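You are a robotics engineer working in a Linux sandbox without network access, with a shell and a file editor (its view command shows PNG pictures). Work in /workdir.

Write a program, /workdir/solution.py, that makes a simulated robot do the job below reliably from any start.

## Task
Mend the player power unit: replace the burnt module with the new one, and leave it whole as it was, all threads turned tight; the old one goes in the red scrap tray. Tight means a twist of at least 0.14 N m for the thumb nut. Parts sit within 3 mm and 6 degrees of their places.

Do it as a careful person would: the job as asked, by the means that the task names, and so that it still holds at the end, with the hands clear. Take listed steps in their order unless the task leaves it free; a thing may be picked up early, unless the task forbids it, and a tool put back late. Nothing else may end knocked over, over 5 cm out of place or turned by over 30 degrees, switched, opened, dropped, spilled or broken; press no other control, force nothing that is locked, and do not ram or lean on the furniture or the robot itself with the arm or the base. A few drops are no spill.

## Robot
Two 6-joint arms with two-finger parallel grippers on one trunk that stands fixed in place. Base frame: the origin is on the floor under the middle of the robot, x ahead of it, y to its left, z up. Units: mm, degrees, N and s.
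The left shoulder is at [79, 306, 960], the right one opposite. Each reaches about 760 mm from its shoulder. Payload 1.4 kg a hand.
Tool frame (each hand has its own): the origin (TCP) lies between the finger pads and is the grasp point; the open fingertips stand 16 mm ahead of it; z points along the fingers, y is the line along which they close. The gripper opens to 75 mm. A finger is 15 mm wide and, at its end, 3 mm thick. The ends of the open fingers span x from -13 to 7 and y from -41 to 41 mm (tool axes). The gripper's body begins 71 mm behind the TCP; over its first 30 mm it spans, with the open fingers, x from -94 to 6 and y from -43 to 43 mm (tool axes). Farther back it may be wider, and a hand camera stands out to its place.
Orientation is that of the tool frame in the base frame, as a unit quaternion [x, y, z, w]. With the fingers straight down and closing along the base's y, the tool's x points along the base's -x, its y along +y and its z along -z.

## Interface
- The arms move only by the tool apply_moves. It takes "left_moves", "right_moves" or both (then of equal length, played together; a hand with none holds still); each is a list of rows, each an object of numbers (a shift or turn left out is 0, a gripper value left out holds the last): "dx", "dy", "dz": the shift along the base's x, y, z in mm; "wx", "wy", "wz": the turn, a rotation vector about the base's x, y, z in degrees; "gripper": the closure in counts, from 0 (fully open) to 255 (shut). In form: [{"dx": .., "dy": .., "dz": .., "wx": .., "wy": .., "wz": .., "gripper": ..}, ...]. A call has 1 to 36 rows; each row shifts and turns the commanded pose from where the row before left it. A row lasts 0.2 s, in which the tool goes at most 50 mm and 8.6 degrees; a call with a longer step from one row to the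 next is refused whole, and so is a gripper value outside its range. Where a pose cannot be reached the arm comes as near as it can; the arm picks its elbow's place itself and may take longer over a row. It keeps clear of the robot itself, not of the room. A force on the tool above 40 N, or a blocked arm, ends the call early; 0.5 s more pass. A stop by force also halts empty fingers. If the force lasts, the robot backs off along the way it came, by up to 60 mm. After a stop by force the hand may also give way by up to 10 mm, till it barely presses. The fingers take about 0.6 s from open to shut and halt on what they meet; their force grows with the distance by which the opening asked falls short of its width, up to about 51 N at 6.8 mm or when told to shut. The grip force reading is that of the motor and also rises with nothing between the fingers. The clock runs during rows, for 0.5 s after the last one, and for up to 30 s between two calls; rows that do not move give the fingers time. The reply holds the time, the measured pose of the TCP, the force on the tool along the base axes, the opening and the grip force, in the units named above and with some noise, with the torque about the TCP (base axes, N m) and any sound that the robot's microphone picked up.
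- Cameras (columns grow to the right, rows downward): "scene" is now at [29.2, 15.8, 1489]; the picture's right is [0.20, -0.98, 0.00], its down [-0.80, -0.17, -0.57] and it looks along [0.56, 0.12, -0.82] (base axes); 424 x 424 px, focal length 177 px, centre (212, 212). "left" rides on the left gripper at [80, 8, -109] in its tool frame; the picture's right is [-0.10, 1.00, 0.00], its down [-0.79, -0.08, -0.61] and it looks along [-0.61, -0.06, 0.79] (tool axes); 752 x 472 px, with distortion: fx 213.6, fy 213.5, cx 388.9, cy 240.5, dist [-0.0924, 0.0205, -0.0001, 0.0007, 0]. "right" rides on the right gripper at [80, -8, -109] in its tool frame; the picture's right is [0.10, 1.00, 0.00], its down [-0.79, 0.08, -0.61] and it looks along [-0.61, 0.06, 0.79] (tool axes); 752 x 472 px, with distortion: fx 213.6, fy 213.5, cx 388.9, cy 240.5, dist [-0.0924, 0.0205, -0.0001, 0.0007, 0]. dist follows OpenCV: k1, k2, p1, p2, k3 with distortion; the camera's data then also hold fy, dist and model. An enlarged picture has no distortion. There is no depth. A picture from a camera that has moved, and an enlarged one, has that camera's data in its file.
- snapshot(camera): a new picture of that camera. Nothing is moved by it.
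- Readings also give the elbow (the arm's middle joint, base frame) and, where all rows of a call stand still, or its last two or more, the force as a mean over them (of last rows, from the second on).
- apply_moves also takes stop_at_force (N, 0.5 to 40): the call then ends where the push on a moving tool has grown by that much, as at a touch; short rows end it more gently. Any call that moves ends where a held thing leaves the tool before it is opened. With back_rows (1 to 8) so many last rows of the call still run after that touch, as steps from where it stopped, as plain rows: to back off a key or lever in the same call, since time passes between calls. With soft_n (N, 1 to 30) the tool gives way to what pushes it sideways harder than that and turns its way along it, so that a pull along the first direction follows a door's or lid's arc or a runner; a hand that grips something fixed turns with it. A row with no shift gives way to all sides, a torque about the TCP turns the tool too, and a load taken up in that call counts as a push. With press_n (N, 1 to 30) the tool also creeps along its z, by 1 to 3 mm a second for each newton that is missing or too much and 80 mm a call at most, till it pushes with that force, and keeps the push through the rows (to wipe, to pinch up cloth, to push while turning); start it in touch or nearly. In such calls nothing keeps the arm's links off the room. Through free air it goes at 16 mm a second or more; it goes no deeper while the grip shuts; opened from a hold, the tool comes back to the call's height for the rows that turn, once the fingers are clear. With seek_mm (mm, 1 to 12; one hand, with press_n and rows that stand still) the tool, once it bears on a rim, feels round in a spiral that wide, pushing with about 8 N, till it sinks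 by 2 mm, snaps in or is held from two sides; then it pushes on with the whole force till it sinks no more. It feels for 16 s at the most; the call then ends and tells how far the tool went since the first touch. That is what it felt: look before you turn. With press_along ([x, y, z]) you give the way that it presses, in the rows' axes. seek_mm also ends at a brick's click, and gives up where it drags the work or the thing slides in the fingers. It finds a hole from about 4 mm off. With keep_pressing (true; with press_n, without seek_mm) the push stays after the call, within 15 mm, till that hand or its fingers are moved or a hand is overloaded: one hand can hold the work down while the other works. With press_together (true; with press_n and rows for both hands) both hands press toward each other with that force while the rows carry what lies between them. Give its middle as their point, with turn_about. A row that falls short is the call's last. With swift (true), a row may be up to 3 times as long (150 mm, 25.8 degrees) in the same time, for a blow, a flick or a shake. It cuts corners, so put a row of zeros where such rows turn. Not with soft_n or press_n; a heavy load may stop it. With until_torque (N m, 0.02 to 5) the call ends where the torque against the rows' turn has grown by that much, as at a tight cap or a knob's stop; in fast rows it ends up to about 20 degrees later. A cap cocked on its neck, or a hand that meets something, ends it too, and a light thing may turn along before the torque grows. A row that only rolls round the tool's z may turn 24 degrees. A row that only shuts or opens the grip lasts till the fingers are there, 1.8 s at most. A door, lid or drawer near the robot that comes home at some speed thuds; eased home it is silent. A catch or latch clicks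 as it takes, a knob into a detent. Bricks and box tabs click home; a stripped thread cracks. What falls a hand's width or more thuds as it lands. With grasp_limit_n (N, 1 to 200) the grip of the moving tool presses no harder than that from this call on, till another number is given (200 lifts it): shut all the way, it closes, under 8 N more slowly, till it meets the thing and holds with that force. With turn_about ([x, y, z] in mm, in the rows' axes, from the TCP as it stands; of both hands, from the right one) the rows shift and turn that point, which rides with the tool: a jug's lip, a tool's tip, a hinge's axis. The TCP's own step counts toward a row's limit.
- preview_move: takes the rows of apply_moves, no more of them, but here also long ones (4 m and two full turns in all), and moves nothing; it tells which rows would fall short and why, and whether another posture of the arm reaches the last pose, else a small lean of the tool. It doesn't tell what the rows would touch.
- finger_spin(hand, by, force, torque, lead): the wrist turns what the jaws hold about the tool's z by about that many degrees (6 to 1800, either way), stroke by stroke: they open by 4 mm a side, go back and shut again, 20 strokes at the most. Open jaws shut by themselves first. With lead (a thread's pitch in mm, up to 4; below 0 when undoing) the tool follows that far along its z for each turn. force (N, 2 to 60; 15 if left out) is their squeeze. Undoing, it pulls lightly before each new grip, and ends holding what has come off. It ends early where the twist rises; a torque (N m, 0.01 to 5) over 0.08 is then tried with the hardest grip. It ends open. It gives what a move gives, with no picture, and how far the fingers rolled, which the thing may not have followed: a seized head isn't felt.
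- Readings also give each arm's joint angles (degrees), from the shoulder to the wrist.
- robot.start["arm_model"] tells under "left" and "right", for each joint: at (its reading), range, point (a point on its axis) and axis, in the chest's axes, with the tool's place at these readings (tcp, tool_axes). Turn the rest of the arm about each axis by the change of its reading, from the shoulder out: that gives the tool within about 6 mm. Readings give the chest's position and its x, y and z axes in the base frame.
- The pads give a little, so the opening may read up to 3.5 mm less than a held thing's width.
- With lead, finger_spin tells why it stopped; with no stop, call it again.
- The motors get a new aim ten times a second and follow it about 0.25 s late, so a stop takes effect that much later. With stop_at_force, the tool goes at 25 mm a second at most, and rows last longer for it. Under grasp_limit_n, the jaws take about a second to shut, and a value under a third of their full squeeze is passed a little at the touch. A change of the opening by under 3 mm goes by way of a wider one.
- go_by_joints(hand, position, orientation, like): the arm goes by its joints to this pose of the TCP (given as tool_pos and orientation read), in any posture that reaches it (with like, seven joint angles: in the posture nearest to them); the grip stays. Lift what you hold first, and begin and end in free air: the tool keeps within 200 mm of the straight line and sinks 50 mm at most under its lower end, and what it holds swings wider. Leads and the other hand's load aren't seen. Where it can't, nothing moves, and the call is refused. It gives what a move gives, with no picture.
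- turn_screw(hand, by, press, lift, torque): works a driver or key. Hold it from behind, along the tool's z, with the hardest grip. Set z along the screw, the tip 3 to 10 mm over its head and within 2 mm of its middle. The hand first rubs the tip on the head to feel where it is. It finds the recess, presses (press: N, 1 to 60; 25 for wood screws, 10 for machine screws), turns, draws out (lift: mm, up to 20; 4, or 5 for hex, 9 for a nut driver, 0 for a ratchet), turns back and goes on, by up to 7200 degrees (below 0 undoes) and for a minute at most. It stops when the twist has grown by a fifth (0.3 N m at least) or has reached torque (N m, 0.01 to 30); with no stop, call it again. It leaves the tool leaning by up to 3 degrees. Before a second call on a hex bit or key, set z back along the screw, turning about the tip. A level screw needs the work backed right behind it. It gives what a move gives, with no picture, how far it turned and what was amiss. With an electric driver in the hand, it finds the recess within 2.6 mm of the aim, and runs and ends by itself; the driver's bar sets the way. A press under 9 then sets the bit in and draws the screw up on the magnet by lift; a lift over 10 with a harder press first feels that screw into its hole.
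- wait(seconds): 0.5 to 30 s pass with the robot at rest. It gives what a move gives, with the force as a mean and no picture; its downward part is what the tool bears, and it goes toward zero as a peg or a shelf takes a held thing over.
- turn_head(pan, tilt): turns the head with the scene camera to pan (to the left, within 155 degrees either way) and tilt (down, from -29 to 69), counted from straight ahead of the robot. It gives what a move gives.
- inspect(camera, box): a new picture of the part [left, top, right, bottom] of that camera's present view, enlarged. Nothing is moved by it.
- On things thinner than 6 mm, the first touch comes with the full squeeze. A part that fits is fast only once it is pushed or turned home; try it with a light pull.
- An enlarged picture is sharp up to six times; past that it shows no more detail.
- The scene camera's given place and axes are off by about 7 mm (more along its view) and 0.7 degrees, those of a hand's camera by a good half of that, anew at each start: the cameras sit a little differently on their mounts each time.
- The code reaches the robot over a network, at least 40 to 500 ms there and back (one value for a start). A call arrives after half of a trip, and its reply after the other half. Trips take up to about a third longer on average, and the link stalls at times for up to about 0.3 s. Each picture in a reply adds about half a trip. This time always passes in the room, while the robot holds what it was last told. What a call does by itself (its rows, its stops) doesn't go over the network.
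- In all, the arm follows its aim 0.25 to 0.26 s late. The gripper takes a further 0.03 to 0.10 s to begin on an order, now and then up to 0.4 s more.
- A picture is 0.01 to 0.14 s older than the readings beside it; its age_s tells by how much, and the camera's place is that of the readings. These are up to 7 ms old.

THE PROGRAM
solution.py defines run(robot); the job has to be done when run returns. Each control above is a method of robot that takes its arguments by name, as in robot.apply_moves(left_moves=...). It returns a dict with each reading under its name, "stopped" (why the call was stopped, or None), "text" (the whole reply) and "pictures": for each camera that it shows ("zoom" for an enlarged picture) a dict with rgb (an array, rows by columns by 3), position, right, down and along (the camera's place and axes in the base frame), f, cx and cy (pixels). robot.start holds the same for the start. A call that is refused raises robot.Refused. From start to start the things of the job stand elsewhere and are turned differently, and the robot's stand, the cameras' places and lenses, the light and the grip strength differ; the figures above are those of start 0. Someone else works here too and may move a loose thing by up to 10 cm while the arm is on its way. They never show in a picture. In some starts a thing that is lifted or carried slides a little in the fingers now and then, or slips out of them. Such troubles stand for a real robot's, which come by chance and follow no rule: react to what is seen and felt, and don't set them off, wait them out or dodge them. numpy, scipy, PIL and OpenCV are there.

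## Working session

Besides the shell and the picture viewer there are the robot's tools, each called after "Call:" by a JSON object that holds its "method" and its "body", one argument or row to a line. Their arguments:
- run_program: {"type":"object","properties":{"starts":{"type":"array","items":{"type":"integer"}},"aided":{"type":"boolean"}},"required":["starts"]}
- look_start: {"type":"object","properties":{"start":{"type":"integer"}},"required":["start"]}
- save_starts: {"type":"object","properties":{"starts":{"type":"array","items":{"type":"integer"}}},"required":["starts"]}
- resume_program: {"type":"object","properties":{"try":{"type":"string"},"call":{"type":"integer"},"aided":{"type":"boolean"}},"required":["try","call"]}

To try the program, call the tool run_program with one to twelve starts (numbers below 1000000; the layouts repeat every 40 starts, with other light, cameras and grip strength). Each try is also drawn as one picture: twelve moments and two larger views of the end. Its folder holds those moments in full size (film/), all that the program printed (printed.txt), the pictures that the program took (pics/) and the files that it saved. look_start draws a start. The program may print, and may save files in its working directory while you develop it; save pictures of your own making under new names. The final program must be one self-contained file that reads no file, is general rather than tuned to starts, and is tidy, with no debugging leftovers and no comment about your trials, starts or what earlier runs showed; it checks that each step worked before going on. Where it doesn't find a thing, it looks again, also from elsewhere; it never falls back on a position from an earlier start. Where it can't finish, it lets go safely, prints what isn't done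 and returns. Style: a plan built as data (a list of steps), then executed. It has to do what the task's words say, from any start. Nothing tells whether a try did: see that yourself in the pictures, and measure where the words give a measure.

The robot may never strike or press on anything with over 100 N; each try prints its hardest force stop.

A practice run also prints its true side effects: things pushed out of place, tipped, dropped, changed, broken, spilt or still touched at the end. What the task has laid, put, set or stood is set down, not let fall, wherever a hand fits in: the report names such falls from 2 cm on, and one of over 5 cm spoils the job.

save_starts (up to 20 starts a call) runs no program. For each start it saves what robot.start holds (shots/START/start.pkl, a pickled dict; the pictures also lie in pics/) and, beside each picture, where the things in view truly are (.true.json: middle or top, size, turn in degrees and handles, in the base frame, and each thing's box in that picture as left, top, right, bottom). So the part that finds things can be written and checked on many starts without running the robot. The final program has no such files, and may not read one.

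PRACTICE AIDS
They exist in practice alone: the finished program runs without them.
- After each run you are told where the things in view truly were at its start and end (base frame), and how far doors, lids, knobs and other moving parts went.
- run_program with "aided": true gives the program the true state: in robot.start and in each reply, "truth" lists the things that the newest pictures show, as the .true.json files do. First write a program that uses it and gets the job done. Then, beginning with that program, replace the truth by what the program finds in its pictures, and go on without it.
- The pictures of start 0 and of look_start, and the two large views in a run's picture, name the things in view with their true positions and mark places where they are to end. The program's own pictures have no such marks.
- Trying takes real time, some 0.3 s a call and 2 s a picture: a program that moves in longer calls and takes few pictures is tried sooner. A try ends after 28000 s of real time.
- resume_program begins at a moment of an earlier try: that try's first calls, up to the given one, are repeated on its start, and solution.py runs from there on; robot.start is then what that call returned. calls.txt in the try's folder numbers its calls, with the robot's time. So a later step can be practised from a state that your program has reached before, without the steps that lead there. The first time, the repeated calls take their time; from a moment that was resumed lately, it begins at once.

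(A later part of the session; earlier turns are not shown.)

```bash
cd /workdir; cat src/30_things.py src/35_search.py
```

```text
# ---------------------------------------------------------------- the things of the job
# Each thing's frame lies under its middle, x along its length; the cover's is that of the unit.

BENCH_HEIGHT = 750.0
NUTS = ("left nut", "right nut")
STUDS = (-78.0, 78.0)
SOCKET = (-20.0, -6.0)
TRANSFORMER = (29.0, 8.0, 28.4)
TRAY_FLOOR = 4.0
NUT_DISC = (0.0, 0.0, 9.0)
FACES = (np.eye(3), rot(x=90), rot(x=-90), rot(x=180))  # upright, on either long side, upside down
PINCH = flat(0, 0, -11)                 # from the middle of the fingertips' pads to the TCP


def fingers_shape(opening):
    """The outline of both fingertips as the hand's camera sees it, in the tool's frame."""
    shape, facing = Shape(1.5), np.array([0.6, 0, -0.8])
    outline = np.array([(-24.1, 0, -8), (-4.9, 0, 15.4), (6.3, 0, 16), (7, 2.5, 16), (6.6, 7.8, -10.8), (7.3, 11.8, -22)])
    for side in (1, -1):
        corners = (outline + (0, opening / 2, 0)) * (1, side, 1)
        for a, b, step in zip(corners, corners[1:], (1.5, 1.5, 0.5, 1.5, 1.5)):
            shape.edge(a, b, (0, side, -1), ANY, (facing, facing), step)
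    return shape


def finger_solids(opening):
    tip = [(-5, 0, 16), (7, 0, 16), (-5, 3, 16), (7, 3, 16)]
    knee = [(-27, 0, -11), (7, 0, -11), (-27, 8, -11), (7, 8, -11)]
    root = [(-85, 0, -71), (7, 0, -71), (-85, 30, -71), (7, 30, -71)]
    return [Solid((np.array(corners) + (0, opening / 2, 0)) * (1, side, 1))
            for side in (1, -1) for corners in (tip + knee, knee + root)]


@lru_cache
def hand_points(opening):
    """Points on the gripper and its camera, each with the room that it needs."""
    points = []
    for z in (16, 9, 2, -5, -12, -21, -30, -40, -50):
        front, thickness, room = (np.interp(-z, (-16, 11, 50), v) for v in ((-5, -27, -65), (3, 8, 22), (1, 2, 6)))
        points += [(x, side * (opening / 2 + y), z, room) for x in np.linspace(front, 7, 2 + int(-front / 11))
                   for y in (0, thickness) for side in (1, -1)]
    points += [(x, y, z, 5) for x in (-94, -69, -44, -19, 6) for y in (-43, 0, 43) for z in (-71, -101)]
    points += [(x, y, z, 5) for x, z in ((97, -96), (110, -114), (63, -122), (30, -135)) for y in (-29, 0, 29)]
    return np.array(points + [(-44, 0, -125, 45)], float)


def cover_shape():
    shape = Shape(period=8).patch(rectangle(-88, 88, -49, 49), 36, LIGHT)
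    for side in (1, -1):
        for x in range(-60, 61, 8):
            shape.patch(rectangle(x - 1.5, x + 1.5, 30 * side - 11, 30 * side + 11), 36, -LIGHT, step=7)
        shape.patch(side * np.array([(-56, -9.2), (-34, -9.2), (-45, 9.5)]), 36, -LIGHT, step=1.5)
    return shape.prism(rectangle(-22, 22, -6, 6), 36, 54).prism(rectangle(-88, 88, -49, 49), 0, 35.9)


def nut_shape():
    shape = Shape(1.2).prism(circle(0, 0, 10.8), 4, 14, ORANGE, 0.4).patch(circle(0, 0, 3.1, 12), 14, ANY, 1.5)
    shape.prism(circle(0, 0, 6, 16), 0, 4, ORANGE)
    return shape.patch(circle(0, 0, 3.75, 16), 0, ANY, 1.5, -UP).patch(circle(0, 0, 5.8, 24), 0, ANY, 1.5, -UP)


def clamp_shape():
    shape = Shape(1.5).prism(stadium(26.4, 5.55), 8.5, 12, CREAM).prism(octagon(13.3, 5.55, 0.8), 11, 17.8, CREAM, 0.6)
    for side in (1, -1):
        shape.prism(circle(26.3 * side, 0, 5.65, 12), 0, 8.5, CREAM)
    return shape


def sink_shape():
    shape = Shape(1.5, grain=2, period=4.41).prism(rectangle(-18.5, 18.5, -12.6, 12.6), 0, 5.8, ANY)
    for x in np.arange(-4, 5) * 4.41:
        fin = rectangle(x - 0.98, x + 0.98, -12.55, 12.55)
        shape.prism(fin, 5.8, 12.65).patch(fin, 12.7, LIGHT, step=3).bar(x, 0.98, 12.6, 7, 12.5)
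    return shape


def module_shape(colour):
    shape = Shape(1.5).prism(octagon(16, 10, 0.8), 4, 14, colour, 0.6).patch(rectangle(-14.7, -9.7, -9.5, 9.5), 14, LIGHT)
    for x in np.arange(-5.5, 6) * 2.54:
        shape.bar(x, 0.4, 7.6, 0, 3)
    return shape


def tray_shape():
    shape = Shape(3).patch(octagon(50, 45, 5), 19.5, RED).prism(rectangle(-44, 44, -39, 39), 0, TRAY_FLOOR)
    for side in (1, -1):
        shape.prism(side * rectangle(43, 50, -45, 45), 0, 19.4).prism(side * rectangle(-50, 50, 38, 45), 0, 19.4)
    return shape


def pad_shape():
    return Shape(2).prism(rectangle(-28, 28, -22, 22), 0, 9, RED + LIGHT)


def leaflet_solid():
    """The leaflet on its stand and the space behind it, from the near left corner of its foot."""
    return Solid([(x, y, z) for y in (-425, 5) for x, z in ((-8, 0), (320, 0), (185, 270), (320, 270))])


def case_shape():
    board = 10.1
    shape = Shape().patch(rectangle(-67.8, 67.8, -36.7, 36.7), board, ORANGE)
    shape.patch(rectangle(-37.4, -30, -27.4, -19.1), board, -ORANGE, step=1.5)
    shape.patch(rectangle(22.3, 40, -4.1, 19.8), 28.4, GREEN)
    for *sides, top in ((19.4, 43.5, -8.2, 24.4, 28.35), (44.3, 63.2, -33.3, -28.3, 16.7), (-66.3, -55.4, -33.2, -21.2, 20)):
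        shape.prism(rectangle(*sides), board, top)
    for x, y, top, radius in ((10.1, 29.3, 20.9, 4.15), (54.3, 24.2, 25.1, 5.1), (56.4, 10.1, 26, 5.6),
                              (54.3, -4, 22.2, 4.8), (24.15, -24.1, 21, 3.4)):
        shape.prism(circle(x, y, radius, 12), board, top - 0.6).patch(circle(x, y, 0.74 * radius, 10), top, LIGHT)
    for outline, top in ((rectangle(-66, -59, 3, 18), 21.6), (circle(-63, -8, 4.5, 8), 17.6), (rectangle(-58, 2, 23, 35), 21.6)):
        shape.prism(outline, board, top)
    for side in (1, -1):
        shape.prism(circle(78 * side, 0, 5, 6), 5, 50.5, ORANGE).prism(circle(78 * side, 0, 2.5, 8), 50.5, 61)
        shape.prism(circle(SOCKET[0] + 26 * side, SOCKET[1], 4.7, 8), board, 38)
        shape.prism(rectangle(-88, 88, 45.4 * side - 0.9, 45.4 * side + 0.9), 3, 11.1)
        shape.edge((-88, 46.3 * side, 11.1), (88, 46.3 * side, 11.1), (0, -side, -1), ANY, ((0, side, 0), UP), 4)
        shape.edge((88 * side, -44, 3), (88 * side, 44, 3), (-side, 0, 0), ANY, step=4)
    return shape.prism(rectangle(-88, 88, -44, 44), 0, 2.9).prism(rectangle(-67, 67, -36, 36), 2.9, board - 0.3)


Paint = namedtuple("Paint", "red blue light")            # ranges of log(R / G), of log(B / G) and of the brightness
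Grip = namedtuple("Grip", "depth yaw lean width")        # the pinch's depth under the top, and the hand's turn
Seat = namedtuple("Seat", "place rest inside entry lift snaps")
# Heights over the seat: it lies loose at rest, is surely in below inside, meets its mate at entry and is free at lift.


class Thing:
    """A loose thing: how it looks, how it is held, where it belongs and where it is believed to be."""

    def __init__(self, name, shape, size, paint, turns, grip=None, seat=None, weight=0.0):
        self.name, self.shape, self.size = name, shape, np.array(size, float)
        self.paint, self.grip, self.seat, self.weight = paint, grip, seat, weight
        self.turns = turns                  # yaws that make no difference to it
        self.round = len(turns) > 2
        self.faces = FACES if grip and max(size) < 80 else FACES[:1]
        self.corners = np.array(list(product((-0.5, 0.5), (-0.5, 0.5), (0, 1)))) * size
        self.middle = self.corners.mean(0)
        self.solids = shape.solids if max(size) > 80 else [Solid(self.corners)]
        steps = [np.linspace(-0.5, 0.5, int(length // 20) + 2) for length in size[:2]]
        self.outline = np.array(list(product(*steps, (0, 1)))) * size
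        self.on, self.place = ("unit", seat.place) if seat else (None, None)
        self.seen_by = None                 # the camera that gave its place
        self.last_known = None              # where it was when it was lost
        self.width = None                   # across the fingers that hold it

    def grip_pose(self, turn=0, lean=None):
        """The tool's pose in the thing's frame for the usual grip."""
        depth, yaw, usual_lean, _ = self.grip
        return downward(0, 0, self.size[2] - depth, yaw + turn, usual_lean if lean is None else lean) @ PINCH


def make_things():
    half, round_about = (0, 180), range(0, 360, 30)
    module = (32, 20, 14)
    module_grip, module_seat = Grip(1.2, 0, 15, 20), Seat(flat(*SOCKET, 14.1), 1.5, 3, 4, 30, True)
    brass, steel = Paint((0, 0.27), (-1.2, -0.3), (30, 300)), Paint((-0.05, 0.05), (-0.07, 0.08), (115, 300))
    things = [Thing(name, nut_shape(), (21.6, 21.6, 14), brass, round_about,
                    Grip(5, 0, 0, 21.5), Seat(flat(x, 0, 52), 5, 6.4, 9, 17, False)) for name, x in zip(NUTS, STUDS)]
    things += [
        Thing("case", case_shape(), (176, 93, 61), Paint((0.15, 0.45), (-1.5, -0.5), (90, 300)), (0,),
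              seat=Seat(np.eye(4), 0, 0, 0, 0, False)),
        Thing("cover", cover_shape(), (176, 98, 54), steel, half,
              Grip(8, 90, 15, 44), Seat(flat(0, 0, 16), 0, 4, 10.5, 52, False), weight=2.2),
        Thing("clamp", clamp_shape(), (64, 11.2, 18), Paint((-0.03, 0.06), (-0.15, -0.03), (150, 300)), half,
              Grip(0.5, 0, 15, 11.1), Seat(flat(*SOCKET, 30), 2.5, 5, 8, 20, True)),
        Thing("heat sink", sink_shape(), (37, 25.2, 13), steel, half,
              Grip(3, 0, 15, 25), Seat(flat(*SOCKET, 25), 0, 1.7, 3, 22, False)),
        Thing("burnt module", module_shape(ANY), module, Paint((0.11, 0.27), (-0.25, -0.04), (40, 170)), (0,),
              module_grip, module_seat),
        Thing("new module", module_shape(BLUE), module, Paint((-0.7, -0.17), (0.15, 0.6), (40, 300)), (0,),
              module_grip, module_seat),
        Thing("tray", tray_shape(), (100, 90, 20), Paint((0.45, 1.3), (-0.25, 0.05), (40, 300)), half),
        Thing("pad", pad_shape(), (56, 44, 9), Paint((0.12, 0.35), (-0.03, 0.1), (130, 300)), half)]
    things = {thing.name: thing for thing in things}
    things["new module"].on = None
    return things


# ---------------------------------------------------------------- finding things on the bench

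class BenchMap:
    """A picture laid out on the bench's plane; rows run along x and columns along y."""

    CORNER, EXTENT = np.array([200.0, -560.0]), np.array([600, 1320])

    def __init__(self, view, camera, height, pixel=1.5):
        self.eye, self.height, self.pixel = camera[:3, 3], height, pixel
        self.points = self.point(np.moveaxis(np.indices((self.EXTENT / pixel).astype(int)), 0, -1))
        seen = apply(inv(camera), self.points)
        pixels = view.project(seen)
        self.shown = view.inside(pixels, 1) & (seen[..., 2] > 1)
        self.picture = view.sample(pixels)

    def point(self, cells):
        xy = self.CORNER + self.pixel * np.asarray(cells)
        return np.concatenate([xy, np.full(xy.shape[:-1] + (1,), self.height)], -1)

    def cells(self, points):
        """Where points of the room show on the map."""
        rays = points - self.eye
        return (self.eye[:2] + rays[:, :2] * (self.height - self.eye[2]) / rays[:, 2:] - self.CORNER) / self.pixel

    def raised(self, point, height):
        """Where the line of sight to a point of the map is that high over the bench."""
        return point + (self.eye - point) * height / (self.eye[2] - self.height)

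    def likeness(self, paint):
        """From 0 to 1, how much each cell looks like this paint."""
        red, green, blue = np.moveaxis(np.log(self.picture), -1, 0)
        measures = (red - green, paint.red, 0.04), (blue - green, paint.blue, 0.04), (green, np.log(paint.light), 0.2)
        misses = sum(((value - np.clip(value, *limits)) / width) ** 2 for value, limits, width in measures)
        return cv2.morphologyEx(np.float32(np.exp(-misses) * self.shown), cv2.MORPH_CLOSE, np.ones((3, 3)))

    def stencil(self, shape, T):
        """Weights that count the cells under the shape for it and those round it against it, and their first cell."""
        polygons = [self.cells(apply(T, solid.corners)) for solid in shape.solids]
        cells = np.concatenate(polygons)
        corner = np.floor(cells.min(0)).astype(int) - 4
        inside = np.zeros(np.ceil(cells.max(0)).astype(int) + 5 - corner, np.float32)
        for polygon in polygons:
            cv2.fillConvexPoly(inside, cv2.convexHull(np.int32(16 * (polygon - corner)[:, ::-1])), 1, shift=4)
        ring = cv2.dilate(inside, np.ones((7, 7))) - cv2.dilate(inside, np.ones((3, 3)))
        return inside / inside.sum() - 0.6 * ring / ring.sum(), corner

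    def match(self, likeness, shape, T, reach=0):
        """How well the shape covers a patch of its paint when it is moved by up to reach cells, and that move in mm."""
        weights, corner = self.stencil(shape, T)
        size = np.add(weights.shape, 2 * reach)
        window = cv2.getRectSubPix(likeness, tuple(size[::-1]), tuple((corner - reach + (size - 1) / 2)[::-1]))
        _, best, _, at = cv2.minMaxLoc(cv2.matchTemplate(window, weights, cv2.TM_CCORR))
        return best, self.pixel * (np.array(at[::-1]) - reach)

    def front_edge(self, behind, y0, y1):
        """x of the longest straight step in brightness that runs along the bench ahead of the robot."""
        columns = slice(*((np.array([y0, y1]) - self.CORNER[1]) / self.pixel).astype(int))
        level = np.log(cv2.GaussianBlur(self.picture.mean(2), (0, 0), 1.5))[:, columns]
        steps = np.abs(level[4:] - level[:-4]) * (self.shown[4:] & self.shown[:-4])[:, columns]
        profile = np.percentile(ndimage.maximum_filter1d(steps, 5, axis=0), 30, axis=1)
        x = self.CORNER[0] + self.pixel * (np.arange(len(profile)) + 2)
        profile[x > behind] = 0
        return x[profile >= 0.6 * profile.max()].max()

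    def paper_corner(self, edge, right_of):
        """The near left corner of a big pale thing that stands behind the edge, if there is one."""
        points, level = self.points, self.picture.min(2)
        strip = self.shown & (points[..., 0] > edge) & (points[..., 0] < edge + 200)
        pale = strip & (points[..., 1] < right_of) & (level > 1.5 * np.percentile(level[strip], 25))
        pale &= level > 0.75 * self.picture.max(2)
        labels, _ = ndimage.label(ndimage.binary_opening(pale, np.ones((9, 9))))
        areas = np.bincount(labels.ravel(), minlength=2)[1:] * self.pixel ** 2
        if areas.max() < 6000:
            return None
        x, y, _ = points[labels == areas.argmax() + 1].T
        return np.percentile(x, 0.5), np.percentile(y, 99.5)


def resting_turns(thing):
    """For each face on which it can lie, the turns that a search starts from."""
    yaws = np.linspace(0, 180, int(norm(thing.size[:2]) * np.pi / 9), endpoint=False)
    return [[rot(z=yaw) @ face for yaw in (yaws[:1] if thing.round and abs(face[2, 2]) > 0.5 else yaws)]
            for face in thing.faces]


def lowest(thing, T):
    return apply(T, thing.corners)[:, 2].min()


def levelled(thing, T):
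    """The pose in which it lies flat on a face, or None if it leans."""
    axis = np.abs(T[2, :3]).argmax()
    turn = np.degrees(np.cross(T[:3, axis] * np.sign(T[2, axis]), UP))
    return turned(T, rot(*turn), apply(T, thing.middle)) if norm(turn) < 12 else None


def lying_at(thing, x, y, z, R):
    """The pose with this turn whose middle is over x, y and whose lowest corner is at z."""
    middle = R @ thing.middle
    return pose((x - middle[0], y - middle[1], z - lowest(thing, pose(R=R))), R)


def patches(bench_map, likeness, thing, rise):
    """Poses at which the thing would cover a patch of its paint, the best first; the map is gone through tile by tile."""
    reach, found = int(max(thing.size.max() / 2, 24) / bench_map.pixel), []
    mass = cv2.boxFilter(likeness, -1, (int(thing.size.max() / bench_map.pixel),) * 2, normalize=False)
    worth = ndimage.maximum_filter(mass, 2 * reach) * bench_map.pixel ** 2 > 0.3 * np.sort(thing.size)[1:].prod()
    for cell in reach + 2 * reach * np.argwhere(worth[reach::2 * reach, reach::2 * reach]):
        x, y, _ = bench_map.raised(bench_map.point(cell), rise + thing.middle[2])
        for turns in resting_turns(thing):
            poses = [lying_at(thing, x, y, bench_map.height + rise, R) for R in turns]
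            found.append(max(((*bench_map.match(likeness, thing.shape, T, reach), T) for T in poses), key=lambda m: m[0]))
    found.sort(key=lambda entry: -entry[0])
    scale = 1 - (rise + thing.middle[2]) / (bench_map.eye[2] - bench_map.height)
    return [shifted(T, *(scale * move)) for match, move, T in found if match > 0.2]


def recognise(view, camera, thing, guesses, blockers, worth):
    """Fits of the thing at the most promising of these poses, on whichever face and at whatever slant, the best first."""
    back, thin = inv(camera), max(1, len(thing.shape.edges) // 250)
    tumbles = len(thing.faces) > 1
    tilt = 14 if tumbles else 2

    def fit(guess, **options):
        turn = np.kron(np.eye(2), guess[:3, :3].T)
        spread = turn @ np.diag(np.square([8, 8, 10, tilt, tilt, 12])) @ turn.T
        return fit_shape(view, thing.shape, back @ guess, spread, blockers, **options)

    def best(poses, count):
        rough = [(fit(T, reaches=(4, 2), thin=thin), T) for T in poses]
        rough.sort(key=lambda pair: -pair[0].even * pair[0].count / (pair[0].count + 30))
        return [fit(T, start=first.pose) for first, T in rough[:count]]

    def variants(T):
        if not tumbles:
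            return [T @ flat(shift * thing.shape.period, 0, 0) for shift in (-1, 1) if thing.shape.period]
        core = np.concatenate([solid.corners for solid in thing.shape.solids]).mean(0)
        turns = [rot(z=yaw) @ rot(x=roll) for yaw in (0, 180) for roll in range(0, 360, 45)]
        return [T @ turned(np.eye(4), R, core) for R in turns + [rot(y=25), rot(y=-25), rot(z=90)]]

    def distinct(fits):
        """The best at each place; a face that explains more of the picture goes before a bare outline."""
        kept = []
        for one in sorted(fits, key=lambda one: -worth(one) - 0.2 * np.log(one.count + 1)):
            if all(norm(np.cross(one.pose[:3, 3], other.pose[:3, 3])) > 25 * norm(one.pose[:3, 3]) for other in kept):
                kept.append(one)
        return sorted(kept, key=worth, reverse=True)
    fits = distinct(best(guesses, 14))[:4]
    return distinct(fits + [other for first in fits for other in best(variants(camera @ first.pose), 5)])
```

```bash
cd /workdir; cat src/40_world.py src/50_arm.py src/60_bench.py
```

```text
# ---------------------------------------------------------------- what is known about the robot and the bench

class World:
    """A Kalman filter over the robot's errors, the bench's height and the unit's place."""

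    JOINTS = {"left": slice(0, 6), "right": slice(6, 12)}
    MOUNT = {"left": slice(12, 18), "right": slice(18, 24), "scene": slice(24, 30)}
    UNIT, BENCH = slice(30, 33), 33

    def __init__(self, start):
        self.state = np.zeros(34)
        self.state[self.BENCH] = BENCH_HEIGHT
        self.spread = np.diag(np.r_[[2.0] * 12, ([3.5] * 3 + [0.4] * 3) * 2, 5, 5, 8, [0.6] * 3, 30, 30, 10, 8] ** 2)
        self.links, self.mounts, self.last_joints = {}, {}, {}
        for hand in self.JOINTS:
            self.links[hand] = Linkage(start["arm_model"][hand], np.array(start["chest position"]))
            self.mounts[hand] = inv(read_pose(start, hand)) @ View(start["pictures"][hand], hand).given

    def bench(self, state=None):
        return flat(0, 0, (self.state if state is None else state)[self.BENCH])

    def unit(self, state=None):
        state = self.state if state is None else state
        x, y, yaw = state[self.UNIT]
        return flat(x, y, state[self.BENCH], yaw)

    def tool(self, hand, joints, state=None):
        return self.links[hand].forward(joints + (self.state if state is None else state)[self.JOINTS[hand]])

    def joints_in(self, view):
        return self.links[view.camera].inverse(view.given @ inv(self.mounts[view.camera]))

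    def camera(self, view, state=None):
        state = self.state if state is None else state
        place = view.given
        if view.camera != "scene":
            place = self.tool(view.camera, self.joints_in(view), state) @ self.mounts[view.camera]
        return place @ untwist(state[self.MOUNT[view.camera]])

    def loosen(self, part, sigmas):
        index = np.arange(len(self.state))[part]
        self.spread[index, index] += np.square(sigmas)

    def note_posture(self, view):
        """The joints' errors change a little with the posture."""
        if view.camera != "scene":
            joints = self.joints_in(view)
            change = np.abs(joints - self.last_joints.get(view.camera, joints))
            self.loosen(self.JOINTS[view.camera], 0.05 + 0.002 * change[3:].max() + 0.008 * change[:3].max())
            self.last_joints[view.camera] = joints

    def sensitivity(self, function, state):
        """Twist of a pose, in its own frame, per unit of each state."""
        back = inv(function(state))
        return np.stack([twist(back @ function(state + 0.01 * e)) / 0.01 for e in np.eye(len(state))], 1)

    def expect(self, view, parent, local, slack):
        """A thing's pose in the camera's frame and its covariance; slack is along the parent's axes."""
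        def seen(state):
            return inv(self.camera(view, state)) @ parent(state) @ local
        turn = np.kron(np.eye(2), local[:3, :3].T)
        own = turn @ np.diag(np.square(slack) + 1e-4) @ turn.T
        slope = self.sensitivity(seen, self.state)
        return seen, own, slope @ self.spread @ slope.T + own

    def search(self, view, shape, parent, local, slack, blockers=()):
        """blockers: solids with their poses in the room."""
        seen, _, spread = self.expect(view, parent, local, slack)
        back = inv(self.camera(view))
        return search_shape(view, shape, seen(self.state), spread, [(solid, back @ T) for solid, T in blockers])

    def learn(self, view, fit, parent, local, slack):
        """Take a fit in; gives the thing's pose in its parent's frame."""
        seen, own, _ = self.expect(view, parent, local, slack)
        noise = own + np.linalg.inv(fit.information + 1e-6 * np.eye(6)) + np.diag([0.1] * 3 + [0.05] * 3) ** 2
        state = self.state
        for _ in range(3):
            slope = self.sensitivity(seen, state)
            gain = self.spread @ slope.T @ np.linalg.inv(slope @ self.spread @ slope.T + noise)
            state = self.state + gain @ (twist(inv(seen(state)) @ fit.pose) + slope @ (state - self.state))
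        self.state = state
        self.spread = self.spread - gain @ slope @ self.spread
        self.spread = (self.spread + self.spread.T) / 2
        return inv(parent(state)) @ self.camera(view) @ fit.pose


def read_pose(readings, hand):
    return pose(readings[hand + "_tool_pos"], Rotation.from_quat(readings[hand + "_orientation"]).as_matrix())


# ---------------------------------------------------------------- one arm

def counts(opening):
    return int(np.clip(round(255 * (1 - opening / 75)), 0, 255))


def row_between(A, B):
    values = np.r_[B[:3, 3] - A[:3, 3], rotvec(B[:3, :3] @ A[:3, :3].T)]
    return dict(zip(("dx", "dy", "dz", "wx", "wy", "wz"), map(float, values)))


class Link:
    """The calls to the robot, with its latest readings and what it has heard."""

    def __init__(self, robot):
        self.robot, self.readings, self.heard = robot, robot.start, ""

    def call(self, name, **arguments):
        try:
            reply = getattr(self.robot, name)(**arguments)
        except self.robot.Refused as refusal:
            raise Setback(f"{name} was refused: {refusal}") from refusal
        if "left_tool_pos" in reply:
            self.readings = reply
        self.heard += "".join(line for line in reply["text"].splitlines() if line.startswith("heard"))
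        return reply

    def zoom(self, camera, pixels):
        """An enlarged picture that takes in these pixels of the camera's plain view."""
        size = np.array(self.robot.start["pictures"][camera]["rgb"].shape[1::-1])
        low, high = np.clip(pixels.min(0), 0, size), np.clip(pixels.max(0), 0, size)
        extent = size * np.clip(((high - low) / size).max(), 1 / 6, 1)
        corner = np.clip((low + high - extent) / 2, 0, size - extent)
        reply = self.call("inspect", camera=camera, box=[int(round(v)) for v in (*corner, *(corner + extent))])
        return View(reply["pictures"]["zoom"], camera)


JOINT_SLACK = np.array([0.12, 0.28, 0.24, 0.22, 0.16, 0.15])    # degrees by which friction holds a joint back
SLACK_RATE = np.array([2, 6, 2, 2, 2, 3])                       # how fast that is taken up as the joint turns


class Arm:
    """Moves are given as true poses; the filter turns them into poses as the motors read them."""

    def __init__(self, link, world, name):
        self.link, self.world, self.name, self.linkage = link, world, name, world.links[name]
        self.slack, self.lead = np.zeros((2, 6))        # how far the aim is ahead: for friction, and to push

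    def reading(self, key):
        return np.array(self.link.readings[f"{self.name}_{key}"], float)

    def joints(self):
        return self.linkage.inverse(read_pose(self.link.readings, self.name))

    def tool(self):
        return self.world.tool(self.name, self.joints())

    def opening(self):
        return float(self.reading("opening"))

    def joints_for(self, T):
        return self.linkage.inverse(T) - self.world.state[World.JOINTS[self.name]]

    def margin(self, T):
        return self.linkage.margin(self.joints_for(T))

    def heading(self, point):
        """The direction in which the arm points to reach this point."""
        x, y = np.asarray(point)[:2] - self.linkage.base[:2]
        return np.degrees(np.arctan2(y, x))

    def body(self, T, opening):
        """Balls (x, y, z, radius) that stand for the hand and the forearm at a tool pose."""
        hand = hand_points(round(opening))
        elbow, wrist, knuckle = self.linkage.joints_at(self.linkage.inverse(T))
        links = np.r_[np.linspace(elbow, wrist, 8), [knuckle]]
        return np.r_[np.c_[apply(T, hand[:, :3]), hand[:, 3]], np.c_[links, np.full(len(links), 38)]]

    def follow(self, path, down=None, opening=None, **options):
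        """A row for each item of the path: a pose to pass, or an opening that the fingers go to.

        With down the tool is in touch, and the aim ends so far ahead that it pushes down with that force.
        """
        q = self.joints()
        aim, rows, lead = self.linkage.forward(q + self.slack + self.lead), [], self.lead
        start, slack = q, self.slack / 2
        for count, item in enumerate(path, 1):
            if np.isscalar(item):
                rows.append({"gripper": counts(item)})
                continue
            before, q = q, self.joints_for(item)
            self.slack = slack = np.clip(slack + SLACK_RATE * (q - before), -JOINT_SLACK, JOINT_SLACK)
            self.lead = lead + (self.linkage.give(q, -UP * (down or 0)) - lead) * count / len(path)
            last, aim = aim, self.linkage.forward(q + self.slack + self.lead)
            rows.append(row_between(last, aim))
        if opening is not None:
            rows[0]["gripper"] = counts(opening)
        for first in range(0, len(rows), 36):
            self.call("apply_moves", **{self.name + "_moves": rows[first:first + 36]}, **options)
        if down is not None:
            self.lead = self.lead + q - self.joints()
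        elif np.abs(q - start).max() < 3:
            self.slack = np.clip(self.slack + 0.7 * (q - self.joints()), -1.3 * JOINT_SLACK, 1.3 * JOINT_SLACK)

    def call(self, name, **arguments):
        """A call that moves this arm; an early stop is a setback."""
        reply = self.link.call(name, **arguments)
        if reply["stopped"]:
            self.slack, self.lead = np.zeros((2, 6))
            raise Setback(f"the {self.name} arm {reply['stopped']}")
        return reply

    def grip(self, opening):
        self.follow([opening])
        return self.opening()

    def line(self, T, step=12.0, rows=1, **options):
        start = self.tool()
        length, angle = apart(start, T)
        count = max(rows, int(length / step) + 1, int(angle / 5) + 1)
        self.follow([blend(start, T, (i + 1) / count) for i in range(count)], **options)

    def shift(self, dx=0.0, dy=0.0, dz=0.0, **options):
        self.line(shifted(self.tool(), dx, dy, dz), **options)

    def push(self, down, **options):
        """Push straight down with this force; below zero, pull up."""
        self.line(self.tool(), rows=3, down=down, **options)

    def settle(self, T, tolerance=1.2):
        """Go there, with small moves after it till the readings agree."""
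        self.line(T, rows=2)
        for _ in range(3 if tolerance > 1 else 6):
            miss = T[:3, 3] - self.tool()[:3, 3]
            if norm(miss[:2]) < tolerance and abs(miss[2]) < 1.5 * tolerance:
                break
            self.line(blend(self.tool(), T, 0.85))

    def sink(self, depth):
        """Aim lower by depth; gives how far the tool is then kept above its aim."""
        goal = shifted(self.world.tool(self.name, self.joints() + self.lead), dz=-depth)
        self.line(goal, step=4, down=0)
        return self.tool()[2, 3] - goal[2, 3]

    def sweep(self, A, B, step=50.0, turn=18.0):
        """Poses on a way that keeps within reach: the knuckle goes round the base, the wrist by its joints."""
        ends = []
        for T in (A, B):
            q = self.linkage.inverse(T)
            knuckle = self.linkage.joints_at(q)[2] - self.linkage.base
            ends.append(np.r_[q[0], np.hypot(*knuckle[:2]), knuckle[2], q[1:4].sum(), q[4:]])
        change = np.abs(ends[1] - ends[0])
        length = norm([np.radians(change[0]) * max(ends[0][1], ends[1][1]), change[1], change[2]])
        count = int(np.ceil(max(length / step, (change[0] + change[3:].sum()) / turn, 1)))
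        poses = []
        for share in np.r_[(np.arange(count) + 0.5) / count, 1]:
            heading, radius, z, pitch, yaw, roll = ends[0] + share * (ends[1] - ends[0])
            R = rot(z=heading) @ rot(y=pitch) @ rot(x=yaw) @ rot(z=roll)
            poses.append(pose(self.linkage.base + rot(z=heading) @ (radius, 0, z) + R @ self.linkage.hand, R))
        return poses

    def raised(self, T, level, inward=0.0):
        """The pose at another height, drawn toward the base by inward and as much more as the reach needs."""
        outward = rot(z=self.heading(T[:3, 3]))[:, 0]
        poses = [shifted(T, *(-outward[:2] * back), level - T[2, 3]) for back in np.arange(inward, inward + 200, 8)]
        return next((P for P in poses if self.margin(P) > 1.5), poses[0])

    def look(self, points):
        """An enlarged picture that takes in these points of the room."""
        lens = self.link.robot.start["pictures"][self.name]
        seen = apply(inv(self.tool() @ self.world.mounts[self.name]), points)
        rays = seen[:, :2] / np.maximum(seen[:, 2:], 20)
        square = np.minimum((rays ** 2).sum(1, keepdims=True), 4)
        rays *= 1 + lens["dist"][0] * square + lens["dist"][1] * square ** 2
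        view = self.link.zoom(self.name, rays * lens["f"] + (lens["cx"], lens["cy"]))
        self.world.note_posture(view)
        return view


# ---------------------------------------------------------------- the things' places, and the looks that keep them true

SEATED = (0.7, 0.7, 0.5, 1, 1, 1.5)     # how far a thing may be from its believed place: mm and degrees
LYING = (4, 4, 1.5, 2, 2, 6)
REPORTED = (8, 8, 4, 3, 3, 6)            # as another camera saw it
HELD = (2, 0.5, 2, 2, 5, 2)
GOOD_FIT = 0.6
HINT, SURE = 0.45, 0.7                  # the worth of a sighting that earns a closer look, and that is believed
FARTHEST = 760.0                        # nothing beyond this x can be reached
FREE_DEPTH = 240.0                      # of the strip along the bench's edge on which things may be put

Sighting = namedtuple("Sighting", "worth pose camera")


def around(T, points, margin):
    """The points at a pose, each with a cube round it."""
    return (apply(T, points)[:, None] + margin * np.array(list(product((-1, 1), repeat=3)))).reshape(-1, 3)


class Workbench:
    """A thing is on the "unit", on the "bench" or in a hand ("left", "right"); its place is in that frame."""

    def __init__(self, link):
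        self.link, self.world = link, World(link.readings)
        self.arms = {name: Arm(link, self.world, name) for name in ("left", "right")}
        self.things = make_things()
        self.top = Solid.prism(rectangle(100, 1400, -1000, 1200), -200, -1)
        self.edge, self.leaflet, self.unit_found = 200.0, None, False

    def frame(self, thing):
        """The pose of what the thing is on, as a function of the filter's state."""
        if thing.on in self.arms:
            hand, joints = thing.on, self.arms[thing.on].joints()
            return lambda state=None: self.world.tool(hand, joints, state)
        return self.world.unit if thing.on == "unit" else self.world.bench

    def pose(self, thing):
        return self.frame(thing)() @ thing.place

    def put(self, thing, on, T=None):
        """Note what the thing is on now."""
        T = self.pose(thing) if T is None else T
        thing.on = on
        thing.place = inv(self.frame(thing)()) @ T

    def forget(self, thing):
        thing.last_known, thing.on = self.pose(thing)[:3, 3], None

    def off_seat(self, thing):
        """How far the thing is from its seat, along the unit's axes."""
        return (inv(self.world.unit()) @ self.pose(thing))[:3, 3] - thing.seat.place[:3, 3]

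    def on_seat(self, thing, height):
        """Whether it is taken to lie level on its mate, less than this far up."""
        *aside, up = self.off_seat(thing)
        return norm(aside) < 3 and -3 < up < height and tilt_of(self.pose(thing)) < 4

    def held_by(self, arm):
        return next((thing for thing in self.things.values() if thing.on == arm.name), None)

    def unit_parts(self):
        return [thing for thing in self.things.values() if thing.on == "unit"]

    def solids(self, *without):
        """All that stands on the bench or is held, as solids with their poses."""
        solids = [(solid, self.pose(thing)) for thing in self.things.values() for solid in thing.solids
                  if thing.on and thing not in without and (self.unit_found or thing.on != "unit")]
        if self.leaflet is not None:
            solids.append((leaflet_solid(), self.world.bench() @ self.leaflet))
        return solids

    def blockers(self, *without):
        return self.solids(*without) + [(solid, arm.tool()) for arm in self.arms.values()
                                        for solid in finger_solids(arm.opening())]

    def see_fingers(self, arm):
        """Learn how the hand's camera sits on the gripper."""
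        view = arm.look(around(arm.tool(), [(4, -30, 0), (4, 30, 0)], 20))

        def tool(state):
            return self.world.tool(arm.name, self.world.joints_in(view), state)
        fit = self.world.search(view, fingers_shape(arm.opening()), tool, np.eye(4), np.zeros(6))
        if fit.score < GOOD_FIT:
            raise Setback(f"the {arm.name} fingers are not made out")
        self.world.learn(view, fit, tool, np.eye(4), np.zeros(6))

    def see_unit(self, arm):
        """Place the unit and the hand against each other, by the cover or else by the open case."""
        world, cover, case = self.world, self.things["cover"], self.things["case"]
        outer, slack = (cover, (0.5, 0.5, 0.2, 0.2, 0.2, 0.4)) if cover.on == "unit" else (case, np.zeros(6))
        shape, local = outer.shape, outer.seat.place
        for doubt in ((0.5, 0.5, 0.3), (6, 6, 4), (30, 30, 12)):
            world.loosen(World.UNIT, doubt)
            view = arm.look(around(world.unit() @ local, shape.edges[::9, 0], 2 * doubt[0]))
            fit = world.search(view, shape, world.unit, local, slack, self.blockers(outer, case))
            if merit(fit) > GOOD_FIT:
                world.learn(view, fit, world.unit, local, slack)
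                return
        self.unit_found = False
        raise Setback("the power unit does not show where it stood")

    def see(self, arm, thing, slack=None):
        """Whether the thing shows near its believed place, which is then put right."""
        if slack is None:
            slack = {"unit": SEATED, "bench": LYING if thing.seen_by == arm.name else REPORTED}.get(thing.on, HELD)
        view, frame = arm.look(around(self.pose(thing), thing.corners, 6 + 2 * slack[0])), self.frame(thing)
        places = [thing.place]
        if thing.round and thing.on != "unit":      # its outline is the same either way up
            places.append(thing.place @ turned(np.eye(4), rot(x=180), NUT_DISC))
        fit, place = max(((self.world.search(view, thing.shape, frame, place, slack, self.blockers(thing)), place)
                          for place in places), key=lambda pair: merit(pair[0]))
        if merit(fit) < GOOD_FIT:
            return False
        thing.place, thing.seen_by = self.world.learn(view, fit, frame, place, slack), arm.name
        return True

    def supported(self, eye, thing, T):
        """The poses along the line of sight at which the thing lies on the bench, or on what stands in that line."""
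        ray, points = apply(T, thing.middle) - eye, apply(T, thing.shape.edges[::7, 0])
        on_bench = (self.world.bench()[2, 3] - lowest(thing, T)) / ray[2]
        hits = [solid.crossing(apply(inv(P), eye), apply(inv(P), points), 0) - 1 for solid, P in self.solids(thing)]
        shares = np.percentile(np.min(hits + [np.full(len(points), on_bench)], 0), (2, 30, 100), method="nearest")
        return [shifted(T, *(ray * share)) for share in np.unique(np.r_[shares, on_bench].round(2))]

    def pick_out(self, view, thing, rise=None):
        """The places in this view at which the thing may lie, the likeliest first; rise is its height, where known."""
        camera, height = self.world.camera(view), self.world.bench()[2, 3]
        bench_map, eye = BenchMap(view, camera, height, max(1.5, thing.size.max() / 50)), camera[:3, 3]
        likeness = bench_map.likeness(thing.paint)
        blockers = [(solid, inv(camera) @ T) for solid, T in self.blockers(thing)]
        twins = [apply(self.pose(other), other.middle) - eye for other in self.things.values()
                 if other is not thing and other.on and (other.size == thing.size).all()]

        def rests(T):
            return self.supported(eye, thing, T) if rise is None else [T]

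        def possible(T):
            middle = apply(T, thing.middle)
            return self.edge - 10 < middle[0] < FARTHEST and all(
                norm(np.cross(twin, middle - eye)) > 12 * norm(middle - eye) for twin in twins)

        def worth(fit):
            """How well its edges and its paint show, less what speaks against the pose."""
            T = camera @ fit.pose
            whole = min(1, fit.count / max(0.85 * len(thing.shape.visible(fit.pose)), 55))
            unpainted = max(0, 0.55 - bench_map.match(likeness, thing.shape, T)[0])
            afloat = min(abs(rest[2, 3] - T[2, 3]) for rest in rests(T))
            return (possible(T) * (fit.score + fit.even) / 2 * whole - 0.8 * unpainted - 0.004 * afloat
                    - 0.05 * (levelled(thing, T) is None))

        def settled(T):
            lying = levelled(thing, T)
            return T if lying is None else min(rests(lying), key=lambda rest: abs(rest[2, 3] - T[2, 3]))
        guesses = [rest for T in patches(bench_map, likeness, thing, rise or 0)[:30] if possible(T) for rest in rests(T)]
        fits = recognise(view, camera, thing, guesses[:45], blockers, worth)
        self.dbg = fits
        return [Sighting(worth(fit), settled(camera @ fit.pose), view.camera) for fit in fits if worth(fit) > HINT]

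    def scene_views(self):
        """Pictures of the head camera: closer ones of the bench's left and right, then one of all of it."""
        plain = View(self.link.call("snapshot", camera="scene")["pictures"]["scene"], "scene")
        to_camera = inv(plain.given) @ self.world.bench()
        return [self.link.zoom("scene", plain.project(apply(to_camera, np.c_[rectangle(280, 720, *span), np.zeros(4)])))
                for span in ((-20, 520), (-380, 160), (-480, 720))]

    def find_unit(self, views):
        """Place the unit by the head camera's pictures: by the cover, or roughly by the colour of the bare board."""
        world, cover = self.world, self.things["cover"]
        for view in views:
            if cover.on == "unit":
                T = self.pick_out(view, cover, cover.seat.place[2, 3])
            else:
                spots = BenchMap(view, world.camera(view), world.bench()[2, 3] + 10).spots(self.things["case"].mark)
                T = flat(*min(spots, key=lambda spot: spot[0]), yaw_of(world.unit())) if spots else None
            if T is not None:
                world.state[World.UNIT] = *T[:2, 3], yaw_of(T) % 180 - 180
                world.loosen(World.UNIT, (10, 10, 4))
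                if cover.on == "unit":
                    fit = world.search(view, cover.shape, world.unit, cover.seat.place, SEATED)
                    world.learn(view, fit, world.unit, cover.seat.place, SEATED)
                self.unit_found = True
                return
        raise Setback("the power unit is not in sight")

    def find_fixtures(self, view):
        """The bench's edge and the leaflet."""
        x, y, z = self.world.unit()[:3, 3]
        bench_map = BenchMap(view, self.world.camera(view), z)
        self.edge = bench_map.front_edge(x - 40, y - 100, y + 250)
        corner = bench_map.paper_corner(self.edge, y - 120)
        self.leaflet = None if corner is None else flat(*corner, 0)

    def find(self, thing, views, near=None):
        """Whether one of these pictures shows the thing; it is then taken to lie there."""
        for view in views:
            T = self.pick_out(view, thing, near)
            if T is not None:
                self.put(thing, "bench", T)
                thing.seen_by = view.camera
                return True
        return False
```

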